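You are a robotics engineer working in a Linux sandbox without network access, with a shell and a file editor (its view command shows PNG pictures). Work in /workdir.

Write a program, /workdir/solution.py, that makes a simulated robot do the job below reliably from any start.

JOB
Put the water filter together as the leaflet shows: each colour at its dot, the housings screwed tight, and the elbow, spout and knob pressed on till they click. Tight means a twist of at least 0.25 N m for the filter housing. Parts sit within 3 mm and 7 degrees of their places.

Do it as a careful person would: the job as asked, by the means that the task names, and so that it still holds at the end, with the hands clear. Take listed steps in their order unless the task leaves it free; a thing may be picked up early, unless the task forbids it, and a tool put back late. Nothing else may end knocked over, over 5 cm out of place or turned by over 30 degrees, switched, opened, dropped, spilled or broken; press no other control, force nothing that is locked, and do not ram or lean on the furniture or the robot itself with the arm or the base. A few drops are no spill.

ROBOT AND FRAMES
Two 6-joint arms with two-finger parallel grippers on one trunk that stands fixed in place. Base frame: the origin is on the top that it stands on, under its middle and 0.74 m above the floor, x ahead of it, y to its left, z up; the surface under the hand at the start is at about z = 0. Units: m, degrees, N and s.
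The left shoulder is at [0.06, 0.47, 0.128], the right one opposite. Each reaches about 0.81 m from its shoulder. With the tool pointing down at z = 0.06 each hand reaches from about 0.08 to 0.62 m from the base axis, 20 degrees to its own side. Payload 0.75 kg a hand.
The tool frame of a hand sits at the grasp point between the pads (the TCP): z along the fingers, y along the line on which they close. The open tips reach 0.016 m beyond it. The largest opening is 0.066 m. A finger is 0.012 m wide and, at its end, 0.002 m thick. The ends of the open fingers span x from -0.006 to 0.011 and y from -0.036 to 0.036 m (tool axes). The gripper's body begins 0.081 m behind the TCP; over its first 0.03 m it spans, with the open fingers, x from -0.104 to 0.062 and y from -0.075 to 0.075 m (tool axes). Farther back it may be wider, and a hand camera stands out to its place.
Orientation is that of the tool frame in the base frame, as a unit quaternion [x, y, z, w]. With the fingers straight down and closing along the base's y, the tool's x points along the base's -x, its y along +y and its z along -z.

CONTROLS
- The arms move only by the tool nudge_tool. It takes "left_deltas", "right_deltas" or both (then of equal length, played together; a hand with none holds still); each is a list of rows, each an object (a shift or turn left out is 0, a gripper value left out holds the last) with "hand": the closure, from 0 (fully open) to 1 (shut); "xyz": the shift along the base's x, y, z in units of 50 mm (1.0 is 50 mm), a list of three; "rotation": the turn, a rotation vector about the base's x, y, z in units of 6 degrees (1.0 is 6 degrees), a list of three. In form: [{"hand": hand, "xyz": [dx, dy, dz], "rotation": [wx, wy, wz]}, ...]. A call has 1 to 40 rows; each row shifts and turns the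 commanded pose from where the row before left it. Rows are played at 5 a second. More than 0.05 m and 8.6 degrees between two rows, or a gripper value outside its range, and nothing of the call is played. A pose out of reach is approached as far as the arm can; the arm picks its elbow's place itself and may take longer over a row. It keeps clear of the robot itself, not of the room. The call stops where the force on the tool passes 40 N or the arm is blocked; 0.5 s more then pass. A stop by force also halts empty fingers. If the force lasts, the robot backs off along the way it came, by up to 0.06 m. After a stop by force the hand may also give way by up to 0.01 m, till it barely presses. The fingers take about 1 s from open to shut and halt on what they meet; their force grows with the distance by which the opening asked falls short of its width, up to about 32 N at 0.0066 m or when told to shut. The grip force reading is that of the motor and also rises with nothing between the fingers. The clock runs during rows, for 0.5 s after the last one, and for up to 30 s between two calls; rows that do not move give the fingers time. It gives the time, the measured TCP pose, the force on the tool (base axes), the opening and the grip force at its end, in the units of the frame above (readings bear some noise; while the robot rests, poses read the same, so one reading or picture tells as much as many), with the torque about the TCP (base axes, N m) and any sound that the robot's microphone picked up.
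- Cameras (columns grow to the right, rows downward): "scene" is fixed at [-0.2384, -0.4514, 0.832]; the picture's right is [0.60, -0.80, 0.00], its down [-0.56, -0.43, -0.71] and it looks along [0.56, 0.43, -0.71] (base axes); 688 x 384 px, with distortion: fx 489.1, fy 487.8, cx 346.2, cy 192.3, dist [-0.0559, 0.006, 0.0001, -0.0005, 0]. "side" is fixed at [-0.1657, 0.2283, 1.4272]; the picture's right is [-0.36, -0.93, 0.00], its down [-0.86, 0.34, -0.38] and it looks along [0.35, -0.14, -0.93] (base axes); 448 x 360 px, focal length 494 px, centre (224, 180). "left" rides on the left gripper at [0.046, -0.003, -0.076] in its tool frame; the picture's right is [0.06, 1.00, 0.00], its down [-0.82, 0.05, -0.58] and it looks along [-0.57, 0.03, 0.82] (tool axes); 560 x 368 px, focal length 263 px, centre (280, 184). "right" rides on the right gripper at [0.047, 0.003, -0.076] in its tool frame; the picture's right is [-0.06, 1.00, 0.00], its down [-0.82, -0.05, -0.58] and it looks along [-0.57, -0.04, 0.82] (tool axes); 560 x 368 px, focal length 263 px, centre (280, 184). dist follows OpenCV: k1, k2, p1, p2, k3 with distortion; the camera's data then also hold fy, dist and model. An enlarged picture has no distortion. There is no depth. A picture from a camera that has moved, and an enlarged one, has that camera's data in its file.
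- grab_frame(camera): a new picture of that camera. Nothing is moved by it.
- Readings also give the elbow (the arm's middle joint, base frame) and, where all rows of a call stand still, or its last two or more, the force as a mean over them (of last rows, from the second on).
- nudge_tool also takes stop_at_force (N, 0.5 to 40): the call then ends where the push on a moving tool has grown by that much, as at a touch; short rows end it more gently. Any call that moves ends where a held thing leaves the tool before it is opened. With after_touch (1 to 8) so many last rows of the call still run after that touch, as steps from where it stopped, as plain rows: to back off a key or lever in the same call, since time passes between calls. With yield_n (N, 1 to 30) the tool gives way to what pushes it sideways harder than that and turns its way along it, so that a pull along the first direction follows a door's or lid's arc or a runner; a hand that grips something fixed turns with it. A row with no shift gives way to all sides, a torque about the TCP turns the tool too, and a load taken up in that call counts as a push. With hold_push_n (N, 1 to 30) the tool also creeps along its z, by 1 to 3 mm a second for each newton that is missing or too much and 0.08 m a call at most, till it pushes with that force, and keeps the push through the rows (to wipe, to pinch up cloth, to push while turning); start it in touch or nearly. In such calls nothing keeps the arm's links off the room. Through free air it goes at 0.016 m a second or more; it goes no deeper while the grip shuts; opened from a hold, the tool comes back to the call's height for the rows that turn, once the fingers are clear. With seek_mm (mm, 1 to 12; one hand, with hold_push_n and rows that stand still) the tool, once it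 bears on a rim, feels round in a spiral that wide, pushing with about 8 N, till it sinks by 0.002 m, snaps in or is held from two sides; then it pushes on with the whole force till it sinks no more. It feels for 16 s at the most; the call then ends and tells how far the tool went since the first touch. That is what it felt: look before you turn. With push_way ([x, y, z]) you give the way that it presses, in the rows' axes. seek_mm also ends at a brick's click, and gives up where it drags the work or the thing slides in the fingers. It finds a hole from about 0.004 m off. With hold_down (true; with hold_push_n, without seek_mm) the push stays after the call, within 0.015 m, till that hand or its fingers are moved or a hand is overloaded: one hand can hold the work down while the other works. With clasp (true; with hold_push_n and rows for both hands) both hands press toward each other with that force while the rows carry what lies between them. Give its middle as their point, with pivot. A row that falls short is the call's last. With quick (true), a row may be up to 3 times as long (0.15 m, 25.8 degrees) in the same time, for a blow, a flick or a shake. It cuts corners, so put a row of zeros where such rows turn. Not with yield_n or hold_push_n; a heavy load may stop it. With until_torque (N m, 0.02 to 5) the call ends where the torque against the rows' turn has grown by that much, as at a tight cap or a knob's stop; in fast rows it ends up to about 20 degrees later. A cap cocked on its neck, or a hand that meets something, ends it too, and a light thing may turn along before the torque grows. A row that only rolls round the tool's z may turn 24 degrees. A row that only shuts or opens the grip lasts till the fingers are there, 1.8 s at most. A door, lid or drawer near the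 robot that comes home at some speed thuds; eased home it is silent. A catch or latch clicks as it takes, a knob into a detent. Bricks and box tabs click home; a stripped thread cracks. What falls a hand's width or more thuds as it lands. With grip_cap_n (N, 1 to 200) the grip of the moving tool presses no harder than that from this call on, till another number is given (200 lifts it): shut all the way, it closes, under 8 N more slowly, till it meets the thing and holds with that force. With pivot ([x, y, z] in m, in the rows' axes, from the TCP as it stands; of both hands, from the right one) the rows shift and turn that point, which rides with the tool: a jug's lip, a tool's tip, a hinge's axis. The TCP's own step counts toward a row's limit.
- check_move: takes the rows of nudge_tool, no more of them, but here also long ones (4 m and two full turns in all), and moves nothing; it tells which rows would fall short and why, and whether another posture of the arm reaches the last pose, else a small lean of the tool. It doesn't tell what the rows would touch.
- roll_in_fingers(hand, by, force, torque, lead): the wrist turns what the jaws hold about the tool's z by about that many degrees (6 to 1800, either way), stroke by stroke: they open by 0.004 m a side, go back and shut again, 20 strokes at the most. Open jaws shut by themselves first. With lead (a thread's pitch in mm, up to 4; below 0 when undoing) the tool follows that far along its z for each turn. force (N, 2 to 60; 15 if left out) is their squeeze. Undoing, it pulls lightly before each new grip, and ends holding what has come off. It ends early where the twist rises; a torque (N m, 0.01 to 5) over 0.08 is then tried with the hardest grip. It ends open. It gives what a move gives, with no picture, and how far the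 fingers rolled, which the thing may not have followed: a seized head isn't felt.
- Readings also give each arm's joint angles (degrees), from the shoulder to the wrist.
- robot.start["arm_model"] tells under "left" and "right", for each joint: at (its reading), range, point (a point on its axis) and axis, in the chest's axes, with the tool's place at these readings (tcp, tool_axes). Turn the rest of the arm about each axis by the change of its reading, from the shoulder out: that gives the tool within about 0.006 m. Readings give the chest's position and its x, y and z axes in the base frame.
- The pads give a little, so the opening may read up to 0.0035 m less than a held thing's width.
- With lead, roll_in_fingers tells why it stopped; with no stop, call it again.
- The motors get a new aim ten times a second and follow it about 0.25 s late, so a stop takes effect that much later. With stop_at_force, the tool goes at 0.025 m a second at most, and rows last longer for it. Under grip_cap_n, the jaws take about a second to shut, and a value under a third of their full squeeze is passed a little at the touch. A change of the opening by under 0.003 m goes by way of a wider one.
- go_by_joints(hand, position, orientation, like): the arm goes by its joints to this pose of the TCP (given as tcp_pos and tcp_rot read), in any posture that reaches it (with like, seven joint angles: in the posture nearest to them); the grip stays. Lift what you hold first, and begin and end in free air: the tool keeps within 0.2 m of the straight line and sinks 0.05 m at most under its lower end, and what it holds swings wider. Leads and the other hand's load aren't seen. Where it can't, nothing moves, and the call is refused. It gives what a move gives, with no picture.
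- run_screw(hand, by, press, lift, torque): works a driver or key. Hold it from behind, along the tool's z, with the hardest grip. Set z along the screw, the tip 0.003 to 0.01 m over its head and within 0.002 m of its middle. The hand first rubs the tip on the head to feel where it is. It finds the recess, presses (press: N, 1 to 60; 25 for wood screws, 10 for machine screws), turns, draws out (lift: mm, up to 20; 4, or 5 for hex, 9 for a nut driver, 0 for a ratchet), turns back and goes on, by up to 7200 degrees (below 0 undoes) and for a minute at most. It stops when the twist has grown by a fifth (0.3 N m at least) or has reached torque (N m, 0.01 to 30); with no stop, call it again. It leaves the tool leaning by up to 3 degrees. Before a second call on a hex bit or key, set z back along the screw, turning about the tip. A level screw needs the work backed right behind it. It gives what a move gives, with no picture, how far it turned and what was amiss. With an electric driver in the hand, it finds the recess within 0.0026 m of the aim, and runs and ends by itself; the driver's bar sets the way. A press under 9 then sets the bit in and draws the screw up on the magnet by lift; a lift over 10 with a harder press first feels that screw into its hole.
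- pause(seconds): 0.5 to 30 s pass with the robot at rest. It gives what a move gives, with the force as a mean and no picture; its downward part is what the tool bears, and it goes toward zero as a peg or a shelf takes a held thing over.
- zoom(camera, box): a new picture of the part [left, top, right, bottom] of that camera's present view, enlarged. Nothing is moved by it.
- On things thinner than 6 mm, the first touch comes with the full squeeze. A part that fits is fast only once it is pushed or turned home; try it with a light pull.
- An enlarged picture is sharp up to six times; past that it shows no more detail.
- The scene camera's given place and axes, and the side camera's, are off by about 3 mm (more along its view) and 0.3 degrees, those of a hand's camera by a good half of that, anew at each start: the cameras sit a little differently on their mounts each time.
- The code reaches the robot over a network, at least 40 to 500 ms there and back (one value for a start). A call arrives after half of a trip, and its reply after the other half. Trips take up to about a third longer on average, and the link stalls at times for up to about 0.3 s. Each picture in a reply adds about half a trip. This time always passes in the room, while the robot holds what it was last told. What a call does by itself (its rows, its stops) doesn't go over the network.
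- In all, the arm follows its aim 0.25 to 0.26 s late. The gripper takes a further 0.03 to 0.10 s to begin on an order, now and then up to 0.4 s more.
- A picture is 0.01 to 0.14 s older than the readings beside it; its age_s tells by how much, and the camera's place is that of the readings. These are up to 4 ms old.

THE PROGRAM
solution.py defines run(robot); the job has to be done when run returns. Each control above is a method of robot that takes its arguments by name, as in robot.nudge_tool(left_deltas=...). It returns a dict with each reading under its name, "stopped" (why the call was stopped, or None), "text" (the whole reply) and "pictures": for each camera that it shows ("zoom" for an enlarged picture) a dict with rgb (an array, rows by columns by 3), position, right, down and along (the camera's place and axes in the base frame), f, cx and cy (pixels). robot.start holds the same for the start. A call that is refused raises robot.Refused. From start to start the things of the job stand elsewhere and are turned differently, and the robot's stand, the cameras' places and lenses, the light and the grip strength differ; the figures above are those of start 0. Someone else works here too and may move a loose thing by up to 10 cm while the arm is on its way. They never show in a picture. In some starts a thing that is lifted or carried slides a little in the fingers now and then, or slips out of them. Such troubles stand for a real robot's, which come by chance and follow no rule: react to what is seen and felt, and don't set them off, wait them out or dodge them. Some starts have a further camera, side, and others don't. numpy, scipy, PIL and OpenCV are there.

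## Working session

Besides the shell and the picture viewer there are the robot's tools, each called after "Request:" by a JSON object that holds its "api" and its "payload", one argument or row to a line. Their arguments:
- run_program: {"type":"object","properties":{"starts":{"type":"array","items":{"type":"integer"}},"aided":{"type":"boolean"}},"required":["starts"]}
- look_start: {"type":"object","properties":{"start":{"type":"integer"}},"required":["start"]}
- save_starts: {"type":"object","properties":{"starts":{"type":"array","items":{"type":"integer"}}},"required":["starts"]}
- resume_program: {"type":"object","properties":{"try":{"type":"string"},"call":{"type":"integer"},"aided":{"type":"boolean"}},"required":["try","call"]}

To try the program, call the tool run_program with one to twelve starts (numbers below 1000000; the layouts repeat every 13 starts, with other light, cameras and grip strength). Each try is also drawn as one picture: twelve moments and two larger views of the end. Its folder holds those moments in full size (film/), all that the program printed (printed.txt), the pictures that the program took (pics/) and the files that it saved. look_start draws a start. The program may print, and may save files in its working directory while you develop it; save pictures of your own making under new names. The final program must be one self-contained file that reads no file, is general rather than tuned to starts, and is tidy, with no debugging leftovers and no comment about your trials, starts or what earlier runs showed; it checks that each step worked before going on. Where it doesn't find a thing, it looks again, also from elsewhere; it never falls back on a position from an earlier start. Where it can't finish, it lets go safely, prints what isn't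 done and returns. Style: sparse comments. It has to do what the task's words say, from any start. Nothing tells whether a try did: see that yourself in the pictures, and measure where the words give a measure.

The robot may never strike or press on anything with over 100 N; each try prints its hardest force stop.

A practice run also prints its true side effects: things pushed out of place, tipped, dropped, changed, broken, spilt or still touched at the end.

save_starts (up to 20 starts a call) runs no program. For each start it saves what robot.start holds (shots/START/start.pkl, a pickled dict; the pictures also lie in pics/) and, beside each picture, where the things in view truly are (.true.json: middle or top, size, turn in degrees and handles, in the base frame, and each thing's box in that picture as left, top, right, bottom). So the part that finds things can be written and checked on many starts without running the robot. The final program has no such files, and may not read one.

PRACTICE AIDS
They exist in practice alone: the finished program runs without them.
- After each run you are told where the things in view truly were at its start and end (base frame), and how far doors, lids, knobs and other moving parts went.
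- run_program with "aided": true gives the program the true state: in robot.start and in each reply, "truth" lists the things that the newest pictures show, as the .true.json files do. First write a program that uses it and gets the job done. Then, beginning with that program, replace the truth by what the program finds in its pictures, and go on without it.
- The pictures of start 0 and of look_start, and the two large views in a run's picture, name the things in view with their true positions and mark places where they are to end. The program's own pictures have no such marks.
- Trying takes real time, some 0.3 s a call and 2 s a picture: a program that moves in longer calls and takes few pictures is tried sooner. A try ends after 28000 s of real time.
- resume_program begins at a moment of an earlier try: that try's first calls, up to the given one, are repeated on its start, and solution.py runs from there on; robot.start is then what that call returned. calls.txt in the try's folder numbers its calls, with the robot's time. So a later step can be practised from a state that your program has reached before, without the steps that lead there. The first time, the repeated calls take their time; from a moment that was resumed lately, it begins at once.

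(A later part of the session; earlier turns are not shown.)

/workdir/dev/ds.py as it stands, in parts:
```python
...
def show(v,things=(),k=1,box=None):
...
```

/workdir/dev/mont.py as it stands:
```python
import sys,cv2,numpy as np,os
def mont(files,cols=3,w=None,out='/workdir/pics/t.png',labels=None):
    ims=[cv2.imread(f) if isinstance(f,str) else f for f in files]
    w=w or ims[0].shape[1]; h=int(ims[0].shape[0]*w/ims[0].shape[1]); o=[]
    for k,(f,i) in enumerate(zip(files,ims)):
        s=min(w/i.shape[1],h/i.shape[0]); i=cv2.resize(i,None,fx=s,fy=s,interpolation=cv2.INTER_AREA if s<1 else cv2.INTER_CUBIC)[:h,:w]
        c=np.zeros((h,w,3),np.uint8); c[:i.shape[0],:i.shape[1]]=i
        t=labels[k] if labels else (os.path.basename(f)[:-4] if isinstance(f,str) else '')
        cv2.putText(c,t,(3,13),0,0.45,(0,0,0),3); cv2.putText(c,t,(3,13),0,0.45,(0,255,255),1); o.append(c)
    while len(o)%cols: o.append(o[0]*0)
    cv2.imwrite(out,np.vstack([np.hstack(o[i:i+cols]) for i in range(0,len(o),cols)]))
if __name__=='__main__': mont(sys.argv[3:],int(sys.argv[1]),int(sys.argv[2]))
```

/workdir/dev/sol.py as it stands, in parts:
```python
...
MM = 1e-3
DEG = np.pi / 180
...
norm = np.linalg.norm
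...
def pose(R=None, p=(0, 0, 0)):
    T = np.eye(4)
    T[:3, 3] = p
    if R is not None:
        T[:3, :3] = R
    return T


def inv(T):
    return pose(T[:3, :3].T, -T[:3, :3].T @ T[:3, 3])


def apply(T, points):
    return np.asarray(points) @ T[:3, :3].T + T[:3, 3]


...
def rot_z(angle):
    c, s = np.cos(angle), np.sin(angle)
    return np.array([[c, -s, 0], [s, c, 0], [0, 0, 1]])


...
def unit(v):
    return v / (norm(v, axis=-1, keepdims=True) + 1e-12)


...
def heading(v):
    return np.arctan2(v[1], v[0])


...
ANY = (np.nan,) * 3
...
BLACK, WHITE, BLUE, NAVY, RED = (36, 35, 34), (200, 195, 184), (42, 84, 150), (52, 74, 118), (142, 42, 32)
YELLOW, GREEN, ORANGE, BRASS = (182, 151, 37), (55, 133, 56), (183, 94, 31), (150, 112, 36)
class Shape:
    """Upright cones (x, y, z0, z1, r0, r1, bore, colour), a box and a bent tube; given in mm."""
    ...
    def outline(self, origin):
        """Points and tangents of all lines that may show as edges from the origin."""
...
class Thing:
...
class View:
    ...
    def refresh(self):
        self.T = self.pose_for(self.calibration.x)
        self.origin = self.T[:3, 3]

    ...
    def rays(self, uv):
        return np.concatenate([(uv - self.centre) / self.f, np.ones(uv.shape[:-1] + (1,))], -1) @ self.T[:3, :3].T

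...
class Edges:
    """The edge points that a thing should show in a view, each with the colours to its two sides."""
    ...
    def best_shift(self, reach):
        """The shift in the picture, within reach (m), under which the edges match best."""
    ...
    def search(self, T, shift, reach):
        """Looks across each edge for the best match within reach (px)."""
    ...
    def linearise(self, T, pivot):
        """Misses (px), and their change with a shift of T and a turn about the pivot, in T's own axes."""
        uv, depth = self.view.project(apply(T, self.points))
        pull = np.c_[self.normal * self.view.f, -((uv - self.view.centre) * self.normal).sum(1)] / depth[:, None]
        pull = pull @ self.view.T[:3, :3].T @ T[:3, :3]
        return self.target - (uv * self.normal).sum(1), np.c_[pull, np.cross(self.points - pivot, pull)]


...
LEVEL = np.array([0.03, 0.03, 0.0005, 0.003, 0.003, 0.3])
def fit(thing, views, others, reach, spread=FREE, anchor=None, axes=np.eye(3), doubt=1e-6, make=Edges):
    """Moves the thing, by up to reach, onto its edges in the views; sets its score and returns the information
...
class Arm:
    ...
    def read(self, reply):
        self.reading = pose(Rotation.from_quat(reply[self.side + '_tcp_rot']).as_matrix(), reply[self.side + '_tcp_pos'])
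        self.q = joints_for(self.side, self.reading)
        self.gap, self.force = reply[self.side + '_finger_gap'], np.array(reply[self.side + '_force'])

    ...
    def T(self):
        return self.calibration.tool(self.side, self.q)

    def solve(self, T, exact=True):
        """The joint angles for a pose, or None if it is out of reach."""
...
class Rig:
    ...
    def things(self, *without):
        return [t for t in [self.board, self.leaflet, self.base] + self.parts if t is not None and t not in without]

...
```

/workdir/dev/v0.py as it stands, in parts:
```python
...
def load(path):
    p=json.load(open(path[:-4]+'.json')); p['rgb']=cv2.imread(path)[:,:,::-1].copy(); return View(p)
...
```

View /workdir/pics/t.png

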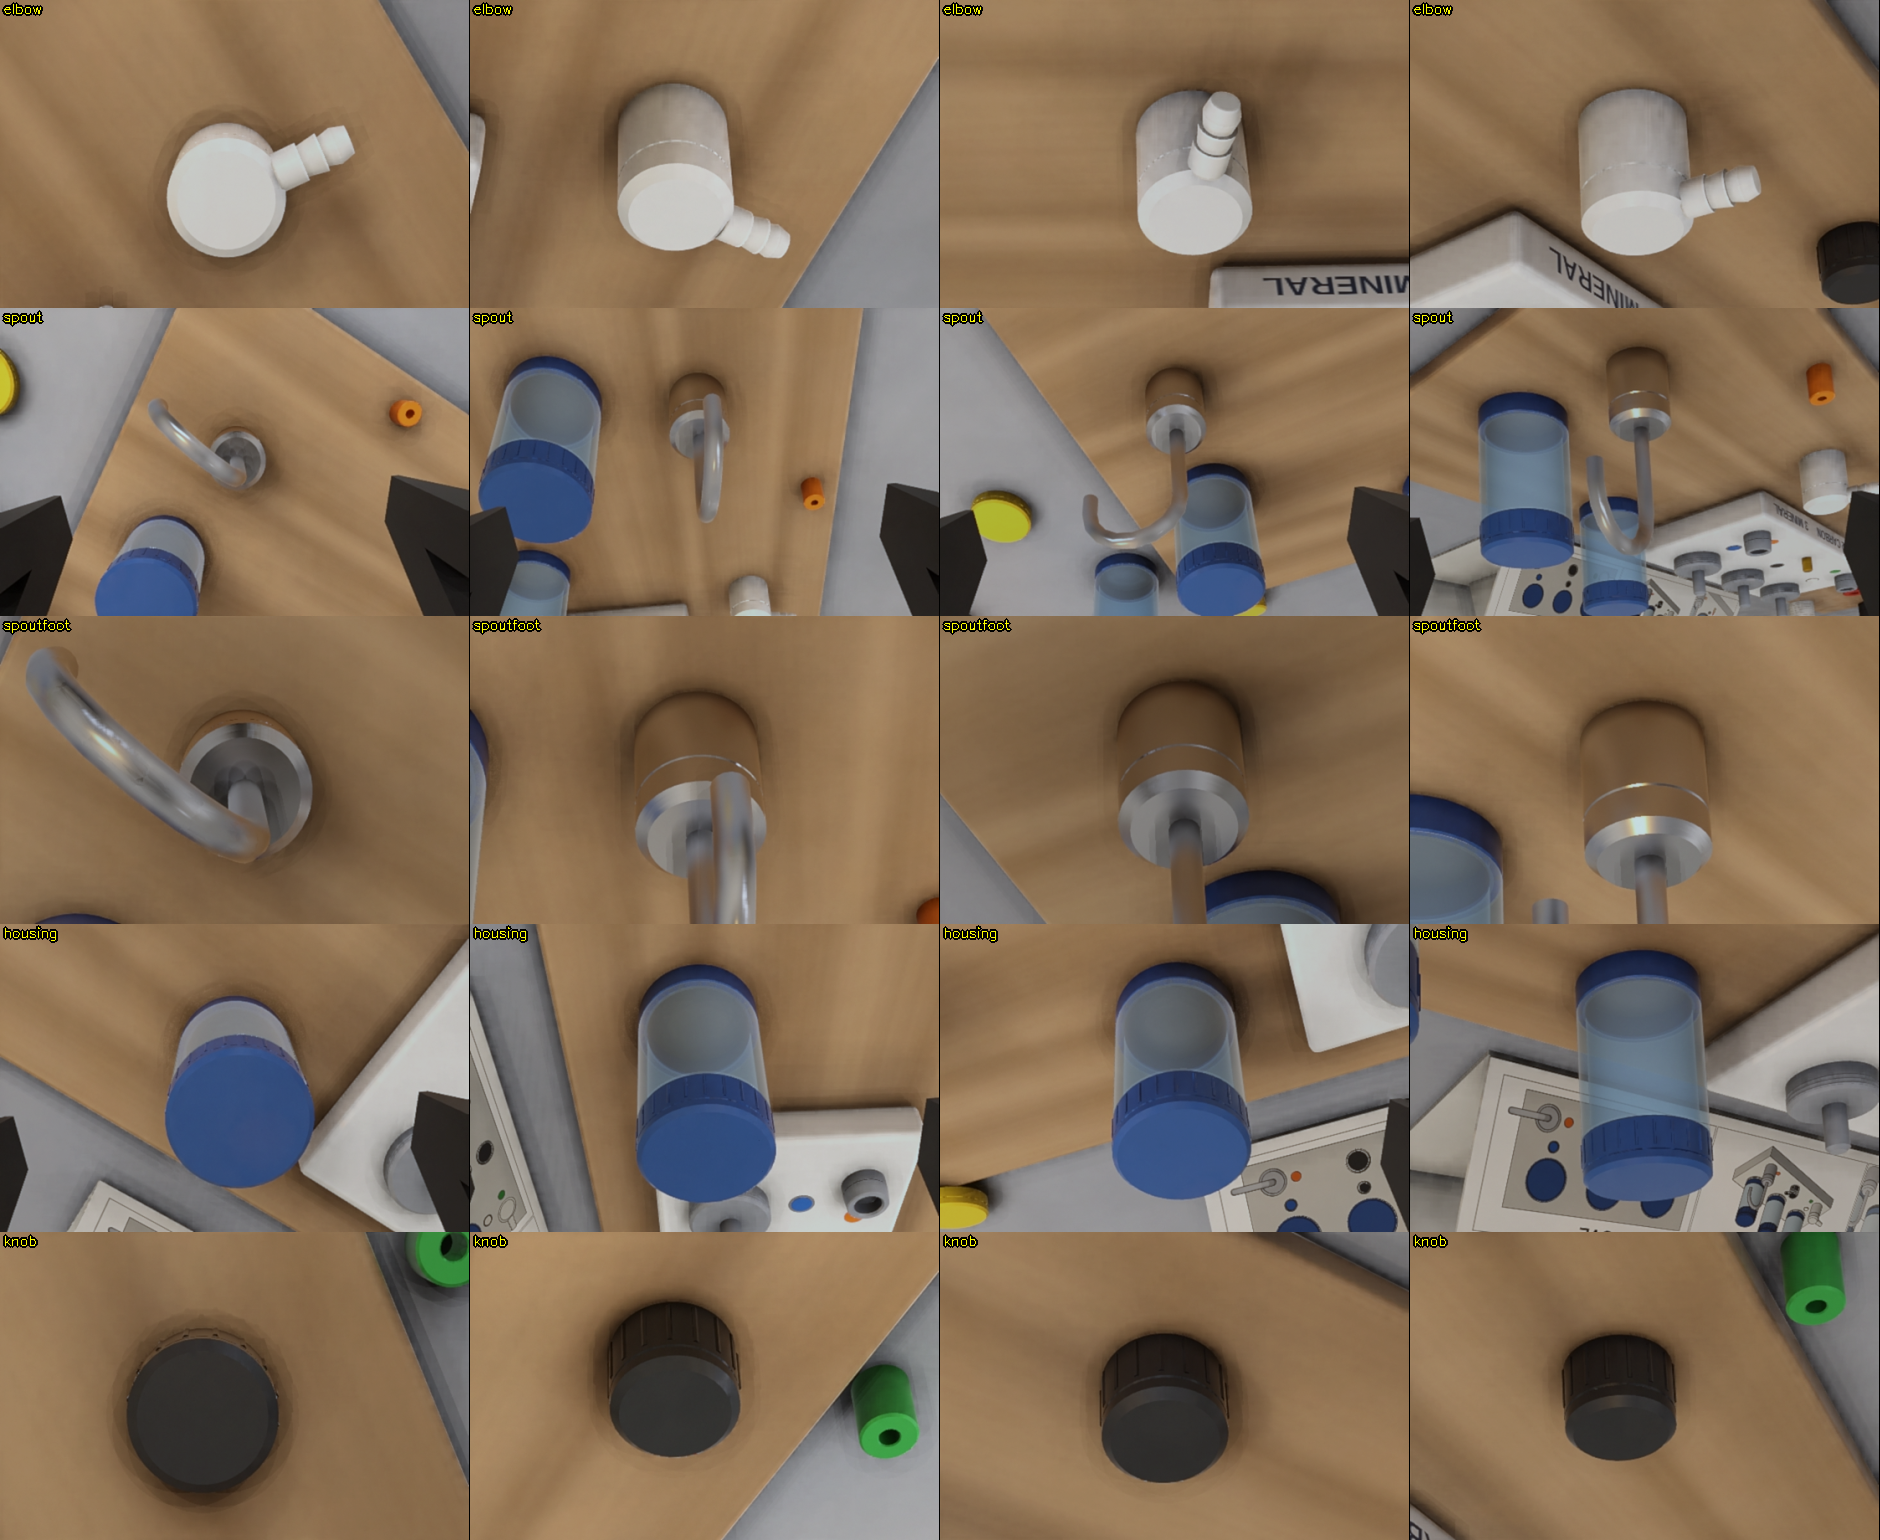

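```bash
cd /workdir/dev; cat > dims.py <<'E'
from ds import *
import sys
rig,views,shots=pickle.load(open('/workdir/runs/010_start1/state.pkl','rb'))
for t in rig.things(): t.shape=Thing(t.kind,t.T).shape
def lathe(profile,bore=0):
    return [(0,0,z0,z1,r0,r1,bore) for (z0,r0),(z1,r1) in zip(profile,profile[1:]) if z1>z0]
def neck(r,top,R,end,z0):
    arc=np.linspace(0,np.pi,26)
    return ([(0,0,z,r) for z in np.linspace(z0+3,top-R,24)[:-1]]+[(R-R*np.cos(a),0,top-R+R*np.sin(a),r) for a in arc]+[(2*R,0,z,r) for z in np.linspace(top-R,end,4)[1:]])
M={
 'seal':(lambda r,h,b:Shape(lathe([(0,r),(h,r)],b),colour=BLACK),[27.5,5,23.2],(.261,.208,.012),0,['seal']),
 'washer':(lambda r,h,b,c:Shape(lathe([(0,r),(h-c,r),(h,r-c)],b),colour=RED),[15,6,6.4,.8],(.416,.292,.012),0,['washer']),
 'mineral':(lambda r,h,b,c:Shape(lathe([(0,r),(h-c,r),(h,r-c)],b),colour=BLUE),[18,62,6.5,1],(.17,.209,0),0,['mineral cartridge']),
 'sediment':(lambda r,h,b,c:Shape(lathe([(0,r),(h-c,r),(h,r-c)],b),colour=WHITE),[18,62,6.5,1],(.502,.307,.012),0,['sediment cartridge']),
 'cap':(lambda r,h,c:Shape(lathe([(0,r),(h-c,r),(h,r-c)]),colour=YELLOW),[22,12,1],(.122,-.162,0),0,['cap']),
 'valve':(lambda r,h,b,c:Shape(lathe([(0,r),(h-c,r),(h,r-c)],b),colour=ORANGE),[7,18,2.5,.7],(.235,-.239,.012),0,['check valve']),
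 'knob':(lambda r,h,c:Shape(lathe([(0,r),(h-c,r),(h,r-c)]),colour=BLACK),[14,18,1.5],(.251,-.02,.012),0,['knob']),
 'housing':(lambda r0,z0,r1,z1,r2,h,c:Shape([(0,0,0,z0,r0,r0,0),(0,0,z0,z1,r1,r1,0,ANY)]+lathe([(z1,r2),(h-c,r2),(h,r2-c)]),colour=NAVY),[26.5,12,26,70,27,89,2],(.45,-.175,.012),0,['housing']),
 'elbow':(lambda r,h,c,z,l,t:Shape(lathe([(0,r),(h-c,r),(h,r-c)]),tube=[(x,0,z,t) for x in np.linspace(r+2,l-3,9)],colour=WHITE),[15,36,2,31,38,4.6],(.275,-.133,.012),None,['elbow']),
 'spout':(lambda r,h,c,t,top,R,end:Shape(lathe([(0,r),(h-c,r),(h,r-c)]),tube=neck(t,top,R,end,h)),[15,36,3,4,120,25,85],(.304,-.315,.012),None,['spout','spoutfoot']),
}
def go(name):
    make,p,at,yaw,keys=M[name]; p=np.array(p,float)
    vs=[v for k in keys for v in shots[k]]
    for v in vs: v.refresh()
    others=rig.things(); best=None
    for y in ([yaw] if yaw is not None else np.arange(0,360,15)*DEG):
        t=Thing('knob',pose(rot_z(y),at)); t.shape=make(*p)
        fit(t,vs,others,.006,LEVEL,doubt=.001)
        if best is None or t.score>best.score: best=t
    t=best
    for it in range(10):
        t.shape=make(*p); reach=.003 if it<4 else .001
        fit(t,vs,others,reach,LEVEL*[1,1,2,1,1,1],anchor=pose(t.T[:3,:3],np.r_[t.T[:2,3],at[2]]),doubt=.0007)
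        A=[];b=[];n=len(p)
        for k,e in enumerate(t.edges):
            e.search(t.T,np.zeros(2),max(3,reach*e.scale))
            o=apply(inv(t.T),e.view.origin); P=t.shape.outline(o)[0]
            idx=norm(P[None]-e.points[:,None],axis=2).argmin(1)
            miss,J=e.linearise(t.T,t.shape.middle); D=np.zeros((len(e),n+3+2*len(t.edges)))
            for i in range(n):
                Q=make(*(p+1e-4*(np.arange(n)==i))).outline(o)[0]
                if Q.shape==P.shape:
                    d=(Q-P)[idx]/1e-4; d[norm(d,axis=1)>.01]=0
                    D[:,i]=(J[:,:3]*d).sum(1)
            D[:,n:n+3]=J[:,:3]*MM; D[:,n+3+2*k:n+5+2*k]=e.normal*e.scale*MM
            w=np.sqrt(e.weight)/(1+(miss/(max(.4*reach,.0006)*e.scale))**2)/(e.scale*MM)/.4
            A.append(D*w[:,None]); b.append(miss*w)
        A=np.vstack(A); b=np.concatenate(b); pr=np.r_[np.full(n,1/1.5),1/5,1/5,1/.5,np.full(A.shape[1]-n-3,1/.5)]
        x=np.linalg.solve(A.T@A+np.diag(pr**2),A.T@b); p=p+x[:n]; p=np.maximum(p,.3)
    fit(t,vs,others,.001,LEVEL*[1,1,2,1,1,1],doubt=.0007)
    print(name,p.round(2),t.T[:3,3]*1e3,round(heading(t.T[:3,0])/DEG),round(t.score,2))
    return [show(v,[t]) for v in vs]
if __name__=='__main__':
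    ims=[]
    for n in sys.argv[1].split(','): ims+=go(n)
    mont(ims[-20:],4,470)
E
python3 dims.py seal,washer,mineral,sediment,cap,valve,knob,housing,elbow,spout
```

```text
seal [27.3   3.53 22.85] [263.986 209.958  14.523] 36 0.66
washer [14.89  4.55  6.38  0.3 ] [418.7   292.049  14.801] -31 0.41
mineral [17.93 59.28  6.51  0.3 ] [173.612 212.164   4.028] -8 0.49
sediment [18.18 59.78  6.48  0.3 ] [505.247 306.114  13.356] 17 0.7
cap [21.78 10.01  0.3 ] [ 123.12  -159.532    1.36 ] -3 0.56
valve [ 6.97 17.33  2.11  0.3 ] [ 235.449 -236.921   13.731] 14 0.25
knob [13.9  19.69  2.38] [258.605 -19.116  12.379] -19 0.46
housing [26.96 12.36 26.99 69.73 27.09 87.89  2.14] [ 450.822 -174.643   14.645] -25 0.51
elbow [16.46 35.59  1.23 30.58 38.11  4.85] [ 281.611 -128.226   13.753] 166 0.51
spout [ 15.81  34.26   0.3    3.85 118.38  25.68  84.93] [ 305.696 -313.299   12.281] -93 0.47
```

View /workdir/pics/t.png

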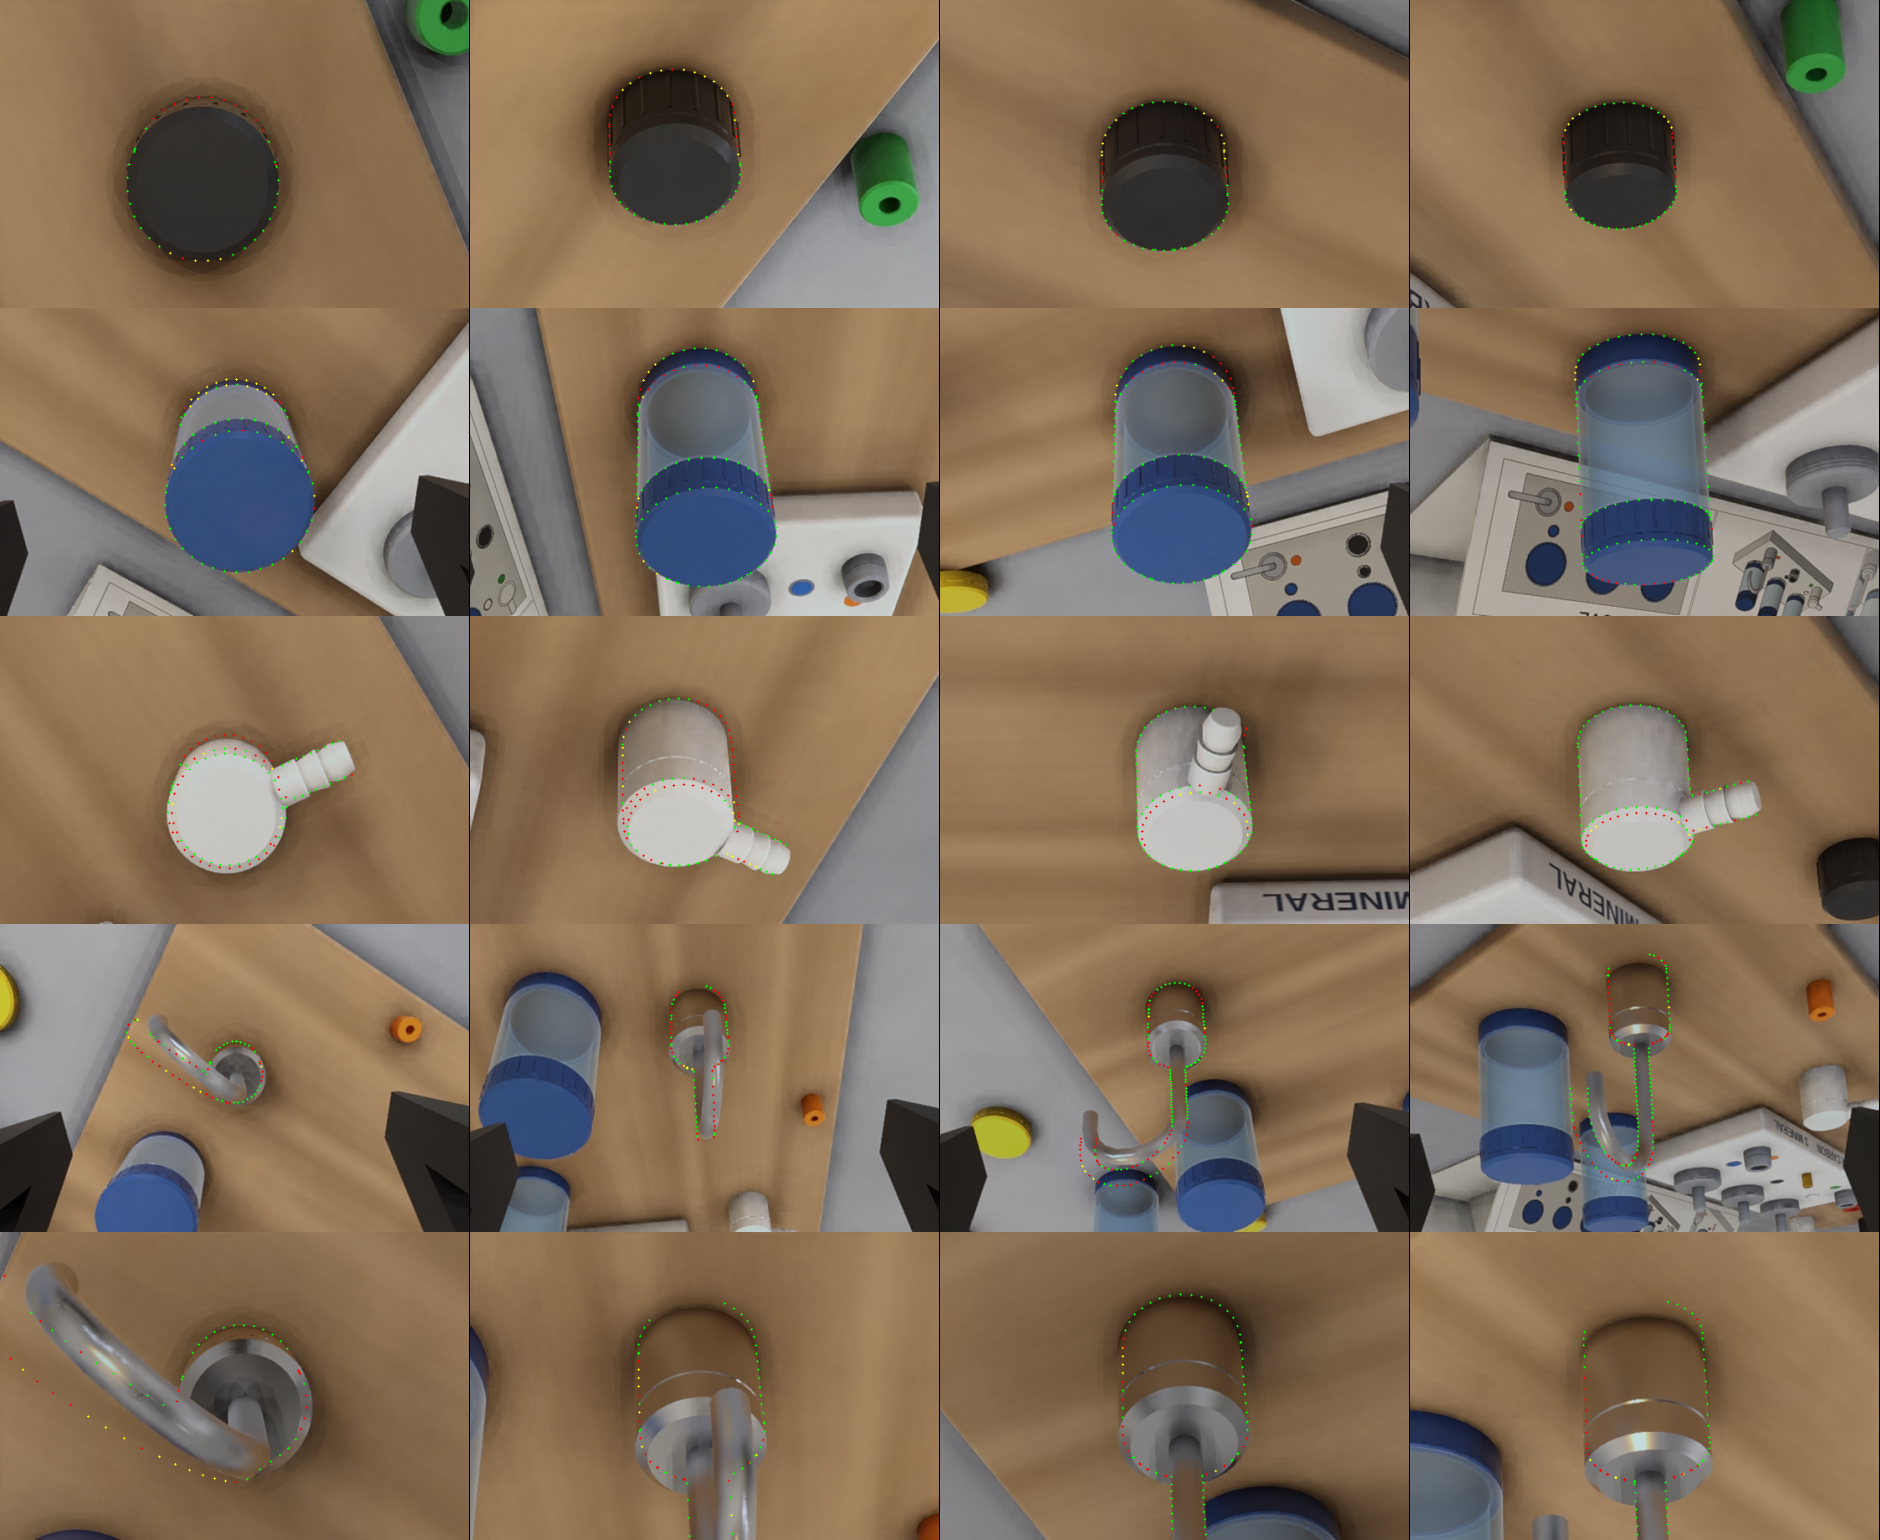

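```bash
cd /workdir/dev; cat > t8.py <<'E'
from dims import *
k=560/470
def tri(vs,uvs):
    A=np.zeros((3,3));b=np.zeros(3)
    for v,uv in zip(vs,uvs):
        d=unit(v.rays(np.array(uv,float)*k)); P=np.eye(3)-np.outer(d,d); A+=P; b+=P@v.origin
    p=np.linalg.solve(A,b); return p,[round(norm(np.cross(p-v.origin,unit(v.rays(np.array(uv,float)*k))))*1e3,1) for v,uv in zip(vs,uvs)]
vs=shots['spout']
for v in vs: v.refresh()
foot,r=tri(vs,[(238,153),(230,129),(236,120),(231,120)]); print(foot*1e3,r)
end,r=tri(vs,[(160,101),(242,91),(150,190),(185,151)]); print(end*1e3,r,norm((end-foot)[:2])*1e3,heading(end-foot)/DEG)
x=unit((end-foot)*[1,1,0]); n=np.cross(UP,x)
for v,pts in ((vs[2],[(239,160),(240,185),(235,210),(215,228),(190,234),(165,227),(152,210),(150,195)]),(vs[3],[(234,180),(234,215),(228,238),(212,234),(195,205),(186,175)])):
    for uv in pts:
        d=v.rays(np.array(uv,float)*k); p=v.origin+d*((foot-v.origin)@n)/(d@n); print(round((p-foot)@x*1e3,1),round(p[2]*1e3-12,1),end=' | ')
    print()
vs=shots['elbow']
for v in vs: v.refresh()
top,r=tri(vs,[(226,198),(205,216),(255,217),(226,226)]); print(top*1e3,r)
end,r=tri(vs,[(349,141),(314,245),(282,103),(347,184)]); print(end*1e3,r,norm((end-top)[:2])*1e3,heading(end-top)/DEG)
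E
python3 t8.py; grep -h -A12 -i '"name": "\(elbow\|spout\|knob\|tap\)' /workdir/shots/*/pics/*.true.json | head -40; python3 - <<'E'
import json,glob
S={}
for f in glob.glob('/workdir/shots/*/pics/*.true.json'):
    for t in json.load(open(f))['things']:
        if t['tilt']<1: S[t['name']]=(t['size'],round(t['centre'][2],4))
for k,v in S.items(): print(k,v)
E
```

```text
[ 305.207 -312.863   51.566] [np.float64(0.6), np.float64(0.9), np.float64(3.4), np.float64(2.8)]
[ 297.318 -360.162   88.39 ] [np.float64(1.1), np.float64(0.6), np.float64(2.4), np.float64(1.8)] 47.95218992528021 -99.46951047483257
0.9 66.6 | 1.1 84.9 | 4.2 101.1 | 14.4 110.0 | 27.0 110.3 | 40.2 102.1 | 47.8 88.2 | 49.5 76.9 | 
4.3 77.2 | 6.6 96.6 | 14.3 110.7 | 29.4 112.6 | 43.1 102.5 | 49.4 90.3 | 
[ 282.563 -127.539   49.039] [np.float64(0.3), np.float64(2.1), np.float64(1.2), np.float64(0.9)]
[ 246.294 -120.758   45.493] [np.float64(0.9), np.float64(0.6), np.float64(1.7), np.float64(0.3)] 36.897619088210746 169.40983572114897
filter base ([0.27, 0.14, 0.062], 0.043)
housing seal ([0.055, 0.055, 0.005], 0.015)
cartridge washer ([0.03, 0.03, 0.006], 0.003)
sediment cartridge ([0.036, 0.036, 0.062], 0.043)
cartridge cap ([0.044, 0.044, 0.012], 0.006)
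mineral cartridge ([0.036, 0.036, 0.062], 0.031)
flow limiter ([0.014, 0.014, 0.018], 0.009)
check valve ([0.014, 0.014, 0.018], 0.021)
filter housing ([0.054, 0.054, 0.089], 0.057)
carbon cartridge ([0.036, 0.036, 0.062], 0.043)
```

```bash
cd /workdir/dev; sed -i 's/\[15,36,2,31,38,4.6\],(.275,-.133,.012)/[16.5,36,2.2,31.5,38,4.8],(.2825,-.1275,.013)/; s/\[15,36,3,4,120,25,85\],(.304,-.315,.012)/[16.5,38,3,4,111,24.4,76],(.3052,-.3129,.013)/; s/doubt=.001)/doubt=.003)/; s/doubt=.0007/doubt=.003/g; s/1\/.5)\]/1\/3)]/; s/e.search(t.T,np.zeros(2),max(3,reach\*e.scale))/e.search(t.T,np.linalg.lstsq(e.normal*e.weight[:,None],(e.linearise(t.T,t.shape.middle)[0]-e.miss)*e.weight,rcond=None)[0],max(3,reach*e.scale))/' dims.py; python3 dims.py seal,washer,mineral,sediment,cap,valve,knob,housing,elbow,spout; python3 - <<'E'
import cv2
i=cv2.imread('/workdir/pics/t.png'); cv2.imwrite('/workdir/pics/t.png',i[616:])
E
```

```text
seal [27.46  3.32 22.98] [264.115 210.046  13.516] 13 0.67
washer [14.96  4.64  6.39  0.3 ] [418.962 291.979  13.252] 26 0.41
mineral [18.02 59.18  7.3   0.3 ] [174.927 212.069   0.972] -1 0.25
sediment [18.22 59.67  6.53  0.3 ] [505.185 306.603  12.788] -2 0.71
cap [21.84 10.13  0.37] [ 123.479 -159.058    0.515] -6 0.56
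valve [ 7.   17.28  2.44  0.3 ] [ 235.797 -235.21    13.303] 11 0.25
knob [13.88 19.56  2.13] [258.871 -18.977  12.357] -8 0.48
housing [26.81 11.52 26.91 69.78 26.95 88.53  2.27] [ 451.201 -174.573   14.482] 21 0.64
elbow [16.42 32.07  1.85 30.36 38.01  4.38] [ 281.139 -129.976   13.204] 168 0.19
spout [ 16.33  40.18   4.2    3.78 110.43  25.34  76.17] [ 306.531 -309.896   12.857] -100 0.42
```

View /workdir/pics/t.png

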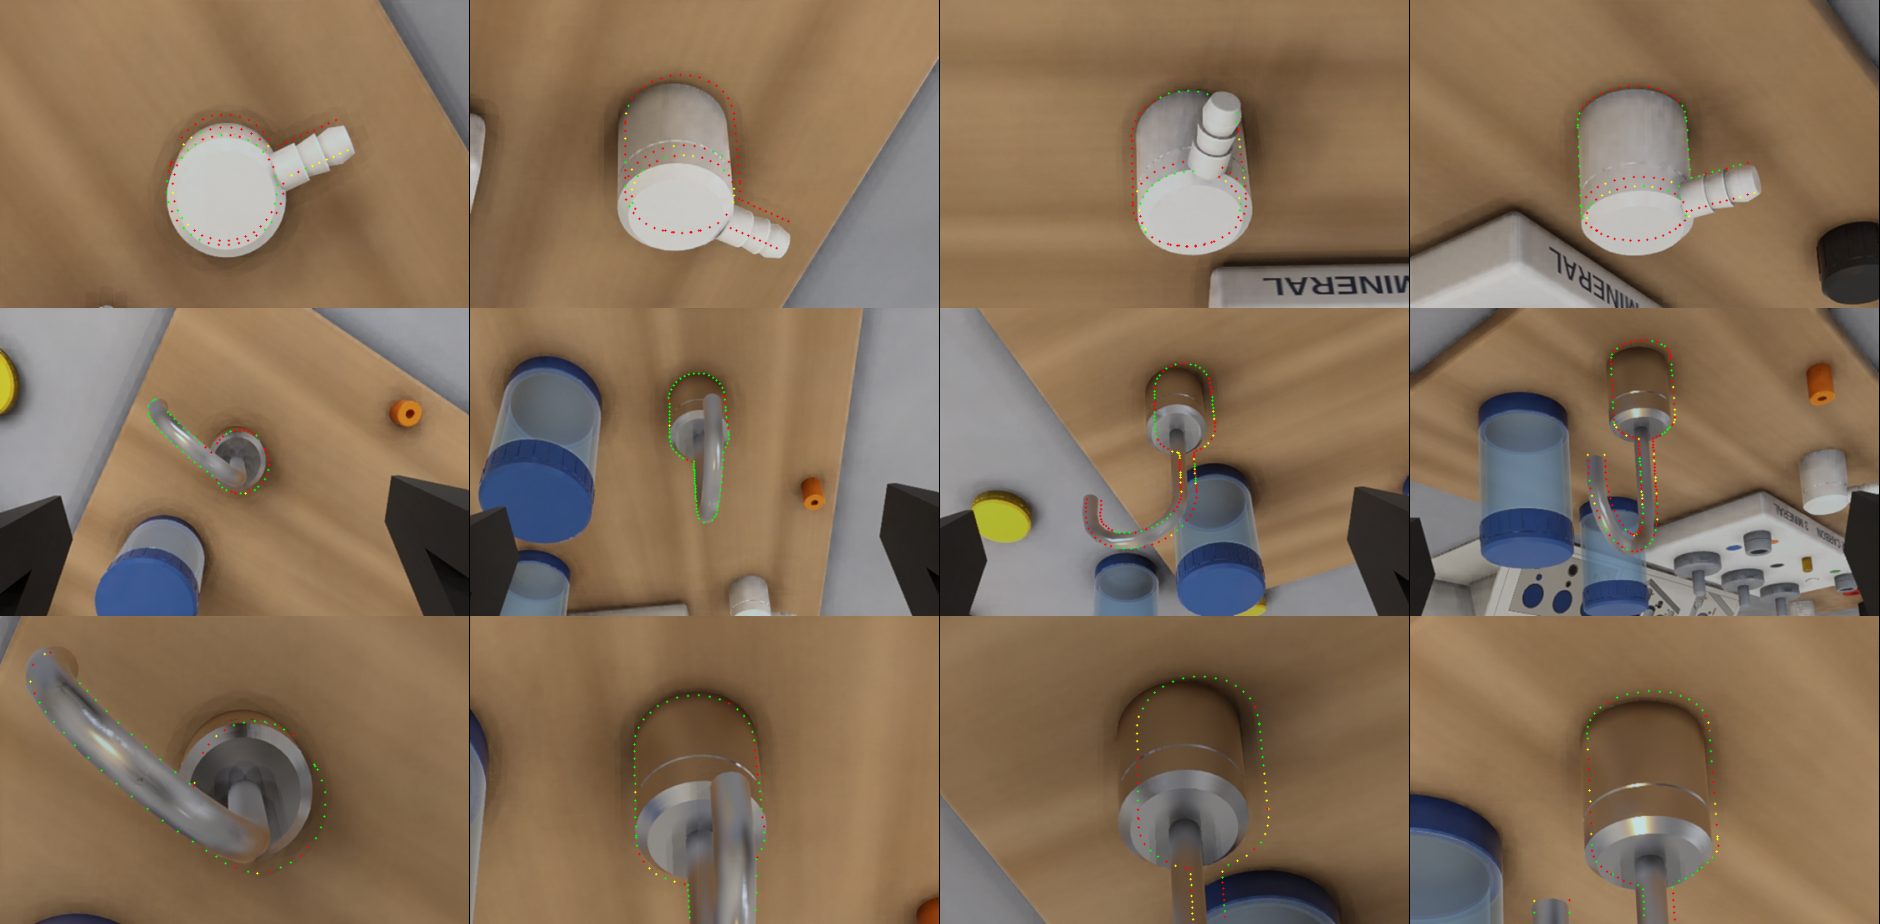

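```bash
cd /workdir/dev; python3 - <<'E'
s=open('dims.py').read()
a=s.index("M={"); b=s.index("def go")
s=s[:a]+'''def drum(r,h,b,c,c2=None): return lathe([(0,r-c),(c,r),(h-(c2 or c),r),(h,r-(c2 or c))],b)
M={
 'seal':(lambda r,b,c:Shape(drum(r,5,b,c),colour=BLACK),[27.5,23,.8],(.264,.21,.012),0,['seal']),
 'washer':(lambda r,b,c:Shape(drum(r,6,b,c),colour=RED),[15,6.4,.8],(.4187,.292,.012),0,['washer']),
 'mineral':(lambda r,b,c:Shape(drum(r,62,b,c),colour=BLUE),[18,6.5,1],(.1736,.212,0),0,['mineral cartridge']),
 'sediment':(lambda r,b,c:Shape(drum(r,62,b,c),colour=WHITE),[18,6.5,1],(.505,.306,.012),0,['sediment cartridge']),
 'cap':(lambda r,c:Shape(drum(r,12,0,c),colour=YELLOW),[22,1],(.123,-.1595,0),0,['cap']),
 'valve':(lambda r,b,c:Shape(drum(r,18,b,c),colour=ORANGE),[7,2.5,.7],(.2354,-.237,.012),0,['check valve']),
 'knob':(lambda r,h,c,d:Shape(drum(r,h,0,c,d),colour=BLACK),[14,20,.6,2],(.2586,-.019,.012),0,['knob']),
 'housing':(lambda r0,z0,r1,z1,r2,c:Shape(lathe([(0,r0-.8),(.8,r0),(z0,r0)])+[(0,0,z0,z1,r1,r1,0,ANY)]+lathe([(z1,r2),(89-c,r2),(89,r2-c)]),colour=NAVY),[27,12,27,70,27,2],(.451,-.175,.012),0,['housing']),
 'elbow':(lambda r,h,c,d,z,l,t:Shape(drum(r,h,0,c,d),tube=[(x,0,z,t) for x in np.linspace(r+2,l-3,9)],colour=WHITE),[16.5,37,.8,2.2,32,38,4.8],(.2825,-.1275,.012),169*DEG,['elbow']),
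 'spout':(lambda r,h,c,d,t,top,R,end:Shape(drum(r,h,0,c,d),tube=neck(t,top,R,end,h)),[16.5,39,.8,3,4,111,24.8,76],(.3052,-.3129,.012),-100*DEG,['spout','spoutfoot']),
}
def go(name):
    make,p,at,yaw,keys=M[name]; p=np.array(p,float)
    vs=[v for k in keys for v in shots[k]]
    for v in vs: v.refresh()
    others=rig.things()
    t=Thing('knob',pose(rot_z(yaw),at)); t.shape=make(*p); out=[]
    for v in vs:
        sh=Edges(v,t,others).best_shift(.006)[0]; v.centre=v.centre+sh; out.append(sh/Edges(v,t,others).scale*1e3)
    for it in range(10):
        t.shape=make(*p); reach=.002 if it<4 else .0008
        A=[];b=[];n=len(p); t.edges=[Edges(v,t,others) for v in vs]
        for k,e in enumerate(t.edges):
            e.search(t.T,np.zeros(2),max(3,reach*e.scale)); e.blur=max(1,.45*MM*e.scale)
            o=apply(inv(t.T),e.view.origin); P=t.shape.outline(o)[0]
            idx=norm(P[None]-e.points[:,None],axis=2).argmin(1)
            miss,J=e.linearise(t.T,t.shape.middle); D=np.zeros((len(e),n+1+3*len(t.edges))); e.miss=miss
            for i in range(n):
                Q=make(*(p+1e-4*(np.arange(n)==i))).outline(o)[0]
                if Q.shape==P.shape:
                    d=(Q-P)[idx]/1e-4; d[norm(d,axis=1)>.01]=0
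                    D[:,i]=(J[:,:3]*d).sum(1)
            D[:,n]=J[:,5]*DEG; D[:,n+1+3*k:n+3+3*k]=e.normal*e.scale*MM
            w=np.sqrt(e.weight)/(1+(miss/(max(.4*reach,.0005)*e.scale))**2)/(e.scale*MM)/.4
            A.append(D*w[:,None]); b.append(miss*w)
        A=np.vstack(A); b=np.concatenate(b); pr=np.r_[np.full(n,1/1.),np.full(A.shape[1]-n,1/2)]
        x=np.linalg.solve(A.T@A+np.diag(pr**2),A.T@b); p=p+x[:n]; p=np.maximum(p,.2); t.T=t.T@pose(rot_z(x[n]*DEG))
        for k,e in enumerate(t.edges): e.view.centre=e.view.centre+x[n+1+3*k:n+3+3*k]*e.scale*MM
    print(name,p.round(2),round(heading(t.T[:3,0])/DEG),[round((e.weight*np.exp(-.5*(e.miss/e.blur)**2)).mean(),2) for e in t.edges],np.round(out,1).tolist())
    return [show(v,[t]) for v in vs]
'''.replace("[round((e","[float(round((e").replace("mean(),2) for","mean(),2)) for")+s[s.index("if __name__"):]
s=s.replace('ims[-20:]','ims[-24:]')
open('dims.py','w').write(s)
E
python3 dims.py seal,sediment,cap,knob,housing,mineral,washer,valve,elbow,spout
```

```text
seal [27.45 23.37  0.91] 0 [0.6, 0.61, 0.64, 0.62] [[0.8, 0.0], [0.8, 1.5], [0.0, 1.5], [-0.8, 1.5]]
sediment [18.07  6.48  0.2 ] 0 [0.76, 0.73, 0.68, 0.65] [[0.8, 0.8], [0.0, 0.0], [0.0, 0.8], [0.0, 0.0]]
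cap [21.74  1.08] 0 [0.24, 0.55, 0.57, 0.63] [[0.0, 0.0], [-0.8, 0.0], [-1.5, -0.8], [0.0, 0.8]]
knob [13.9  19.88  0.5   1.92] 0 [0.46, 0.42, 0.52, 0.52] [[0.0, 0.0], [0.0, 0.0], [0.0, -0.7], [-0.8, 0.0]]
housing [27.   11.64 27.   70.72 27.    1.92] 0 [0.5, 0.69, 0.7, 0.64] [[0.8, 1.5], [-0.8, 3.0], [0.8, 0.0], [-0.8, 1.5]]
mineral [17.97  6.47  0.2 ] 0 [0.43, 0.43, 0.5] [[0.0, 0.0], [0.0, 1.5], [-0.8, 2.2]]
washer [14.9   6.29  0.34] 0 [0.21, 0.55, 0.59, 0.6] [[0.0, 0.0], [0.8, 1.5], [0.0, 1.5], [-0.8, 1.5]]
valve [6.96 2.45 0.56] 0 [0.13, 0.4, 0.39, 0.54] [[-0.7, 0.0], [-0.8, 1.5], [-1.5, 0.0], [0.0, 3.8]]
elbow [16.54 38.01  0.52  3.02 32.21 38.    5.27] 169 [0.76, 0.75, 0.8, 0.77] [[0.0, 0.0], [0.0, 1.5], [-0.8, 0.0], [0.0, 0.8]]
spout [ 16.35  42.18   4.48   3.08   3.89 111.93  23.69  75.89] -100 [0.86, 0.85, 0.77, 0.76, 0.88, 0.88, 0.76, 0.85] [[0.8, 0.8], [-0.8, 0.8], [0.0, -0.8], [-0.8, 3.0], [-0.8, 0.8], [-1.5, 1.5], [-0.8, 0.0], [-0.8, 3.0]]
```

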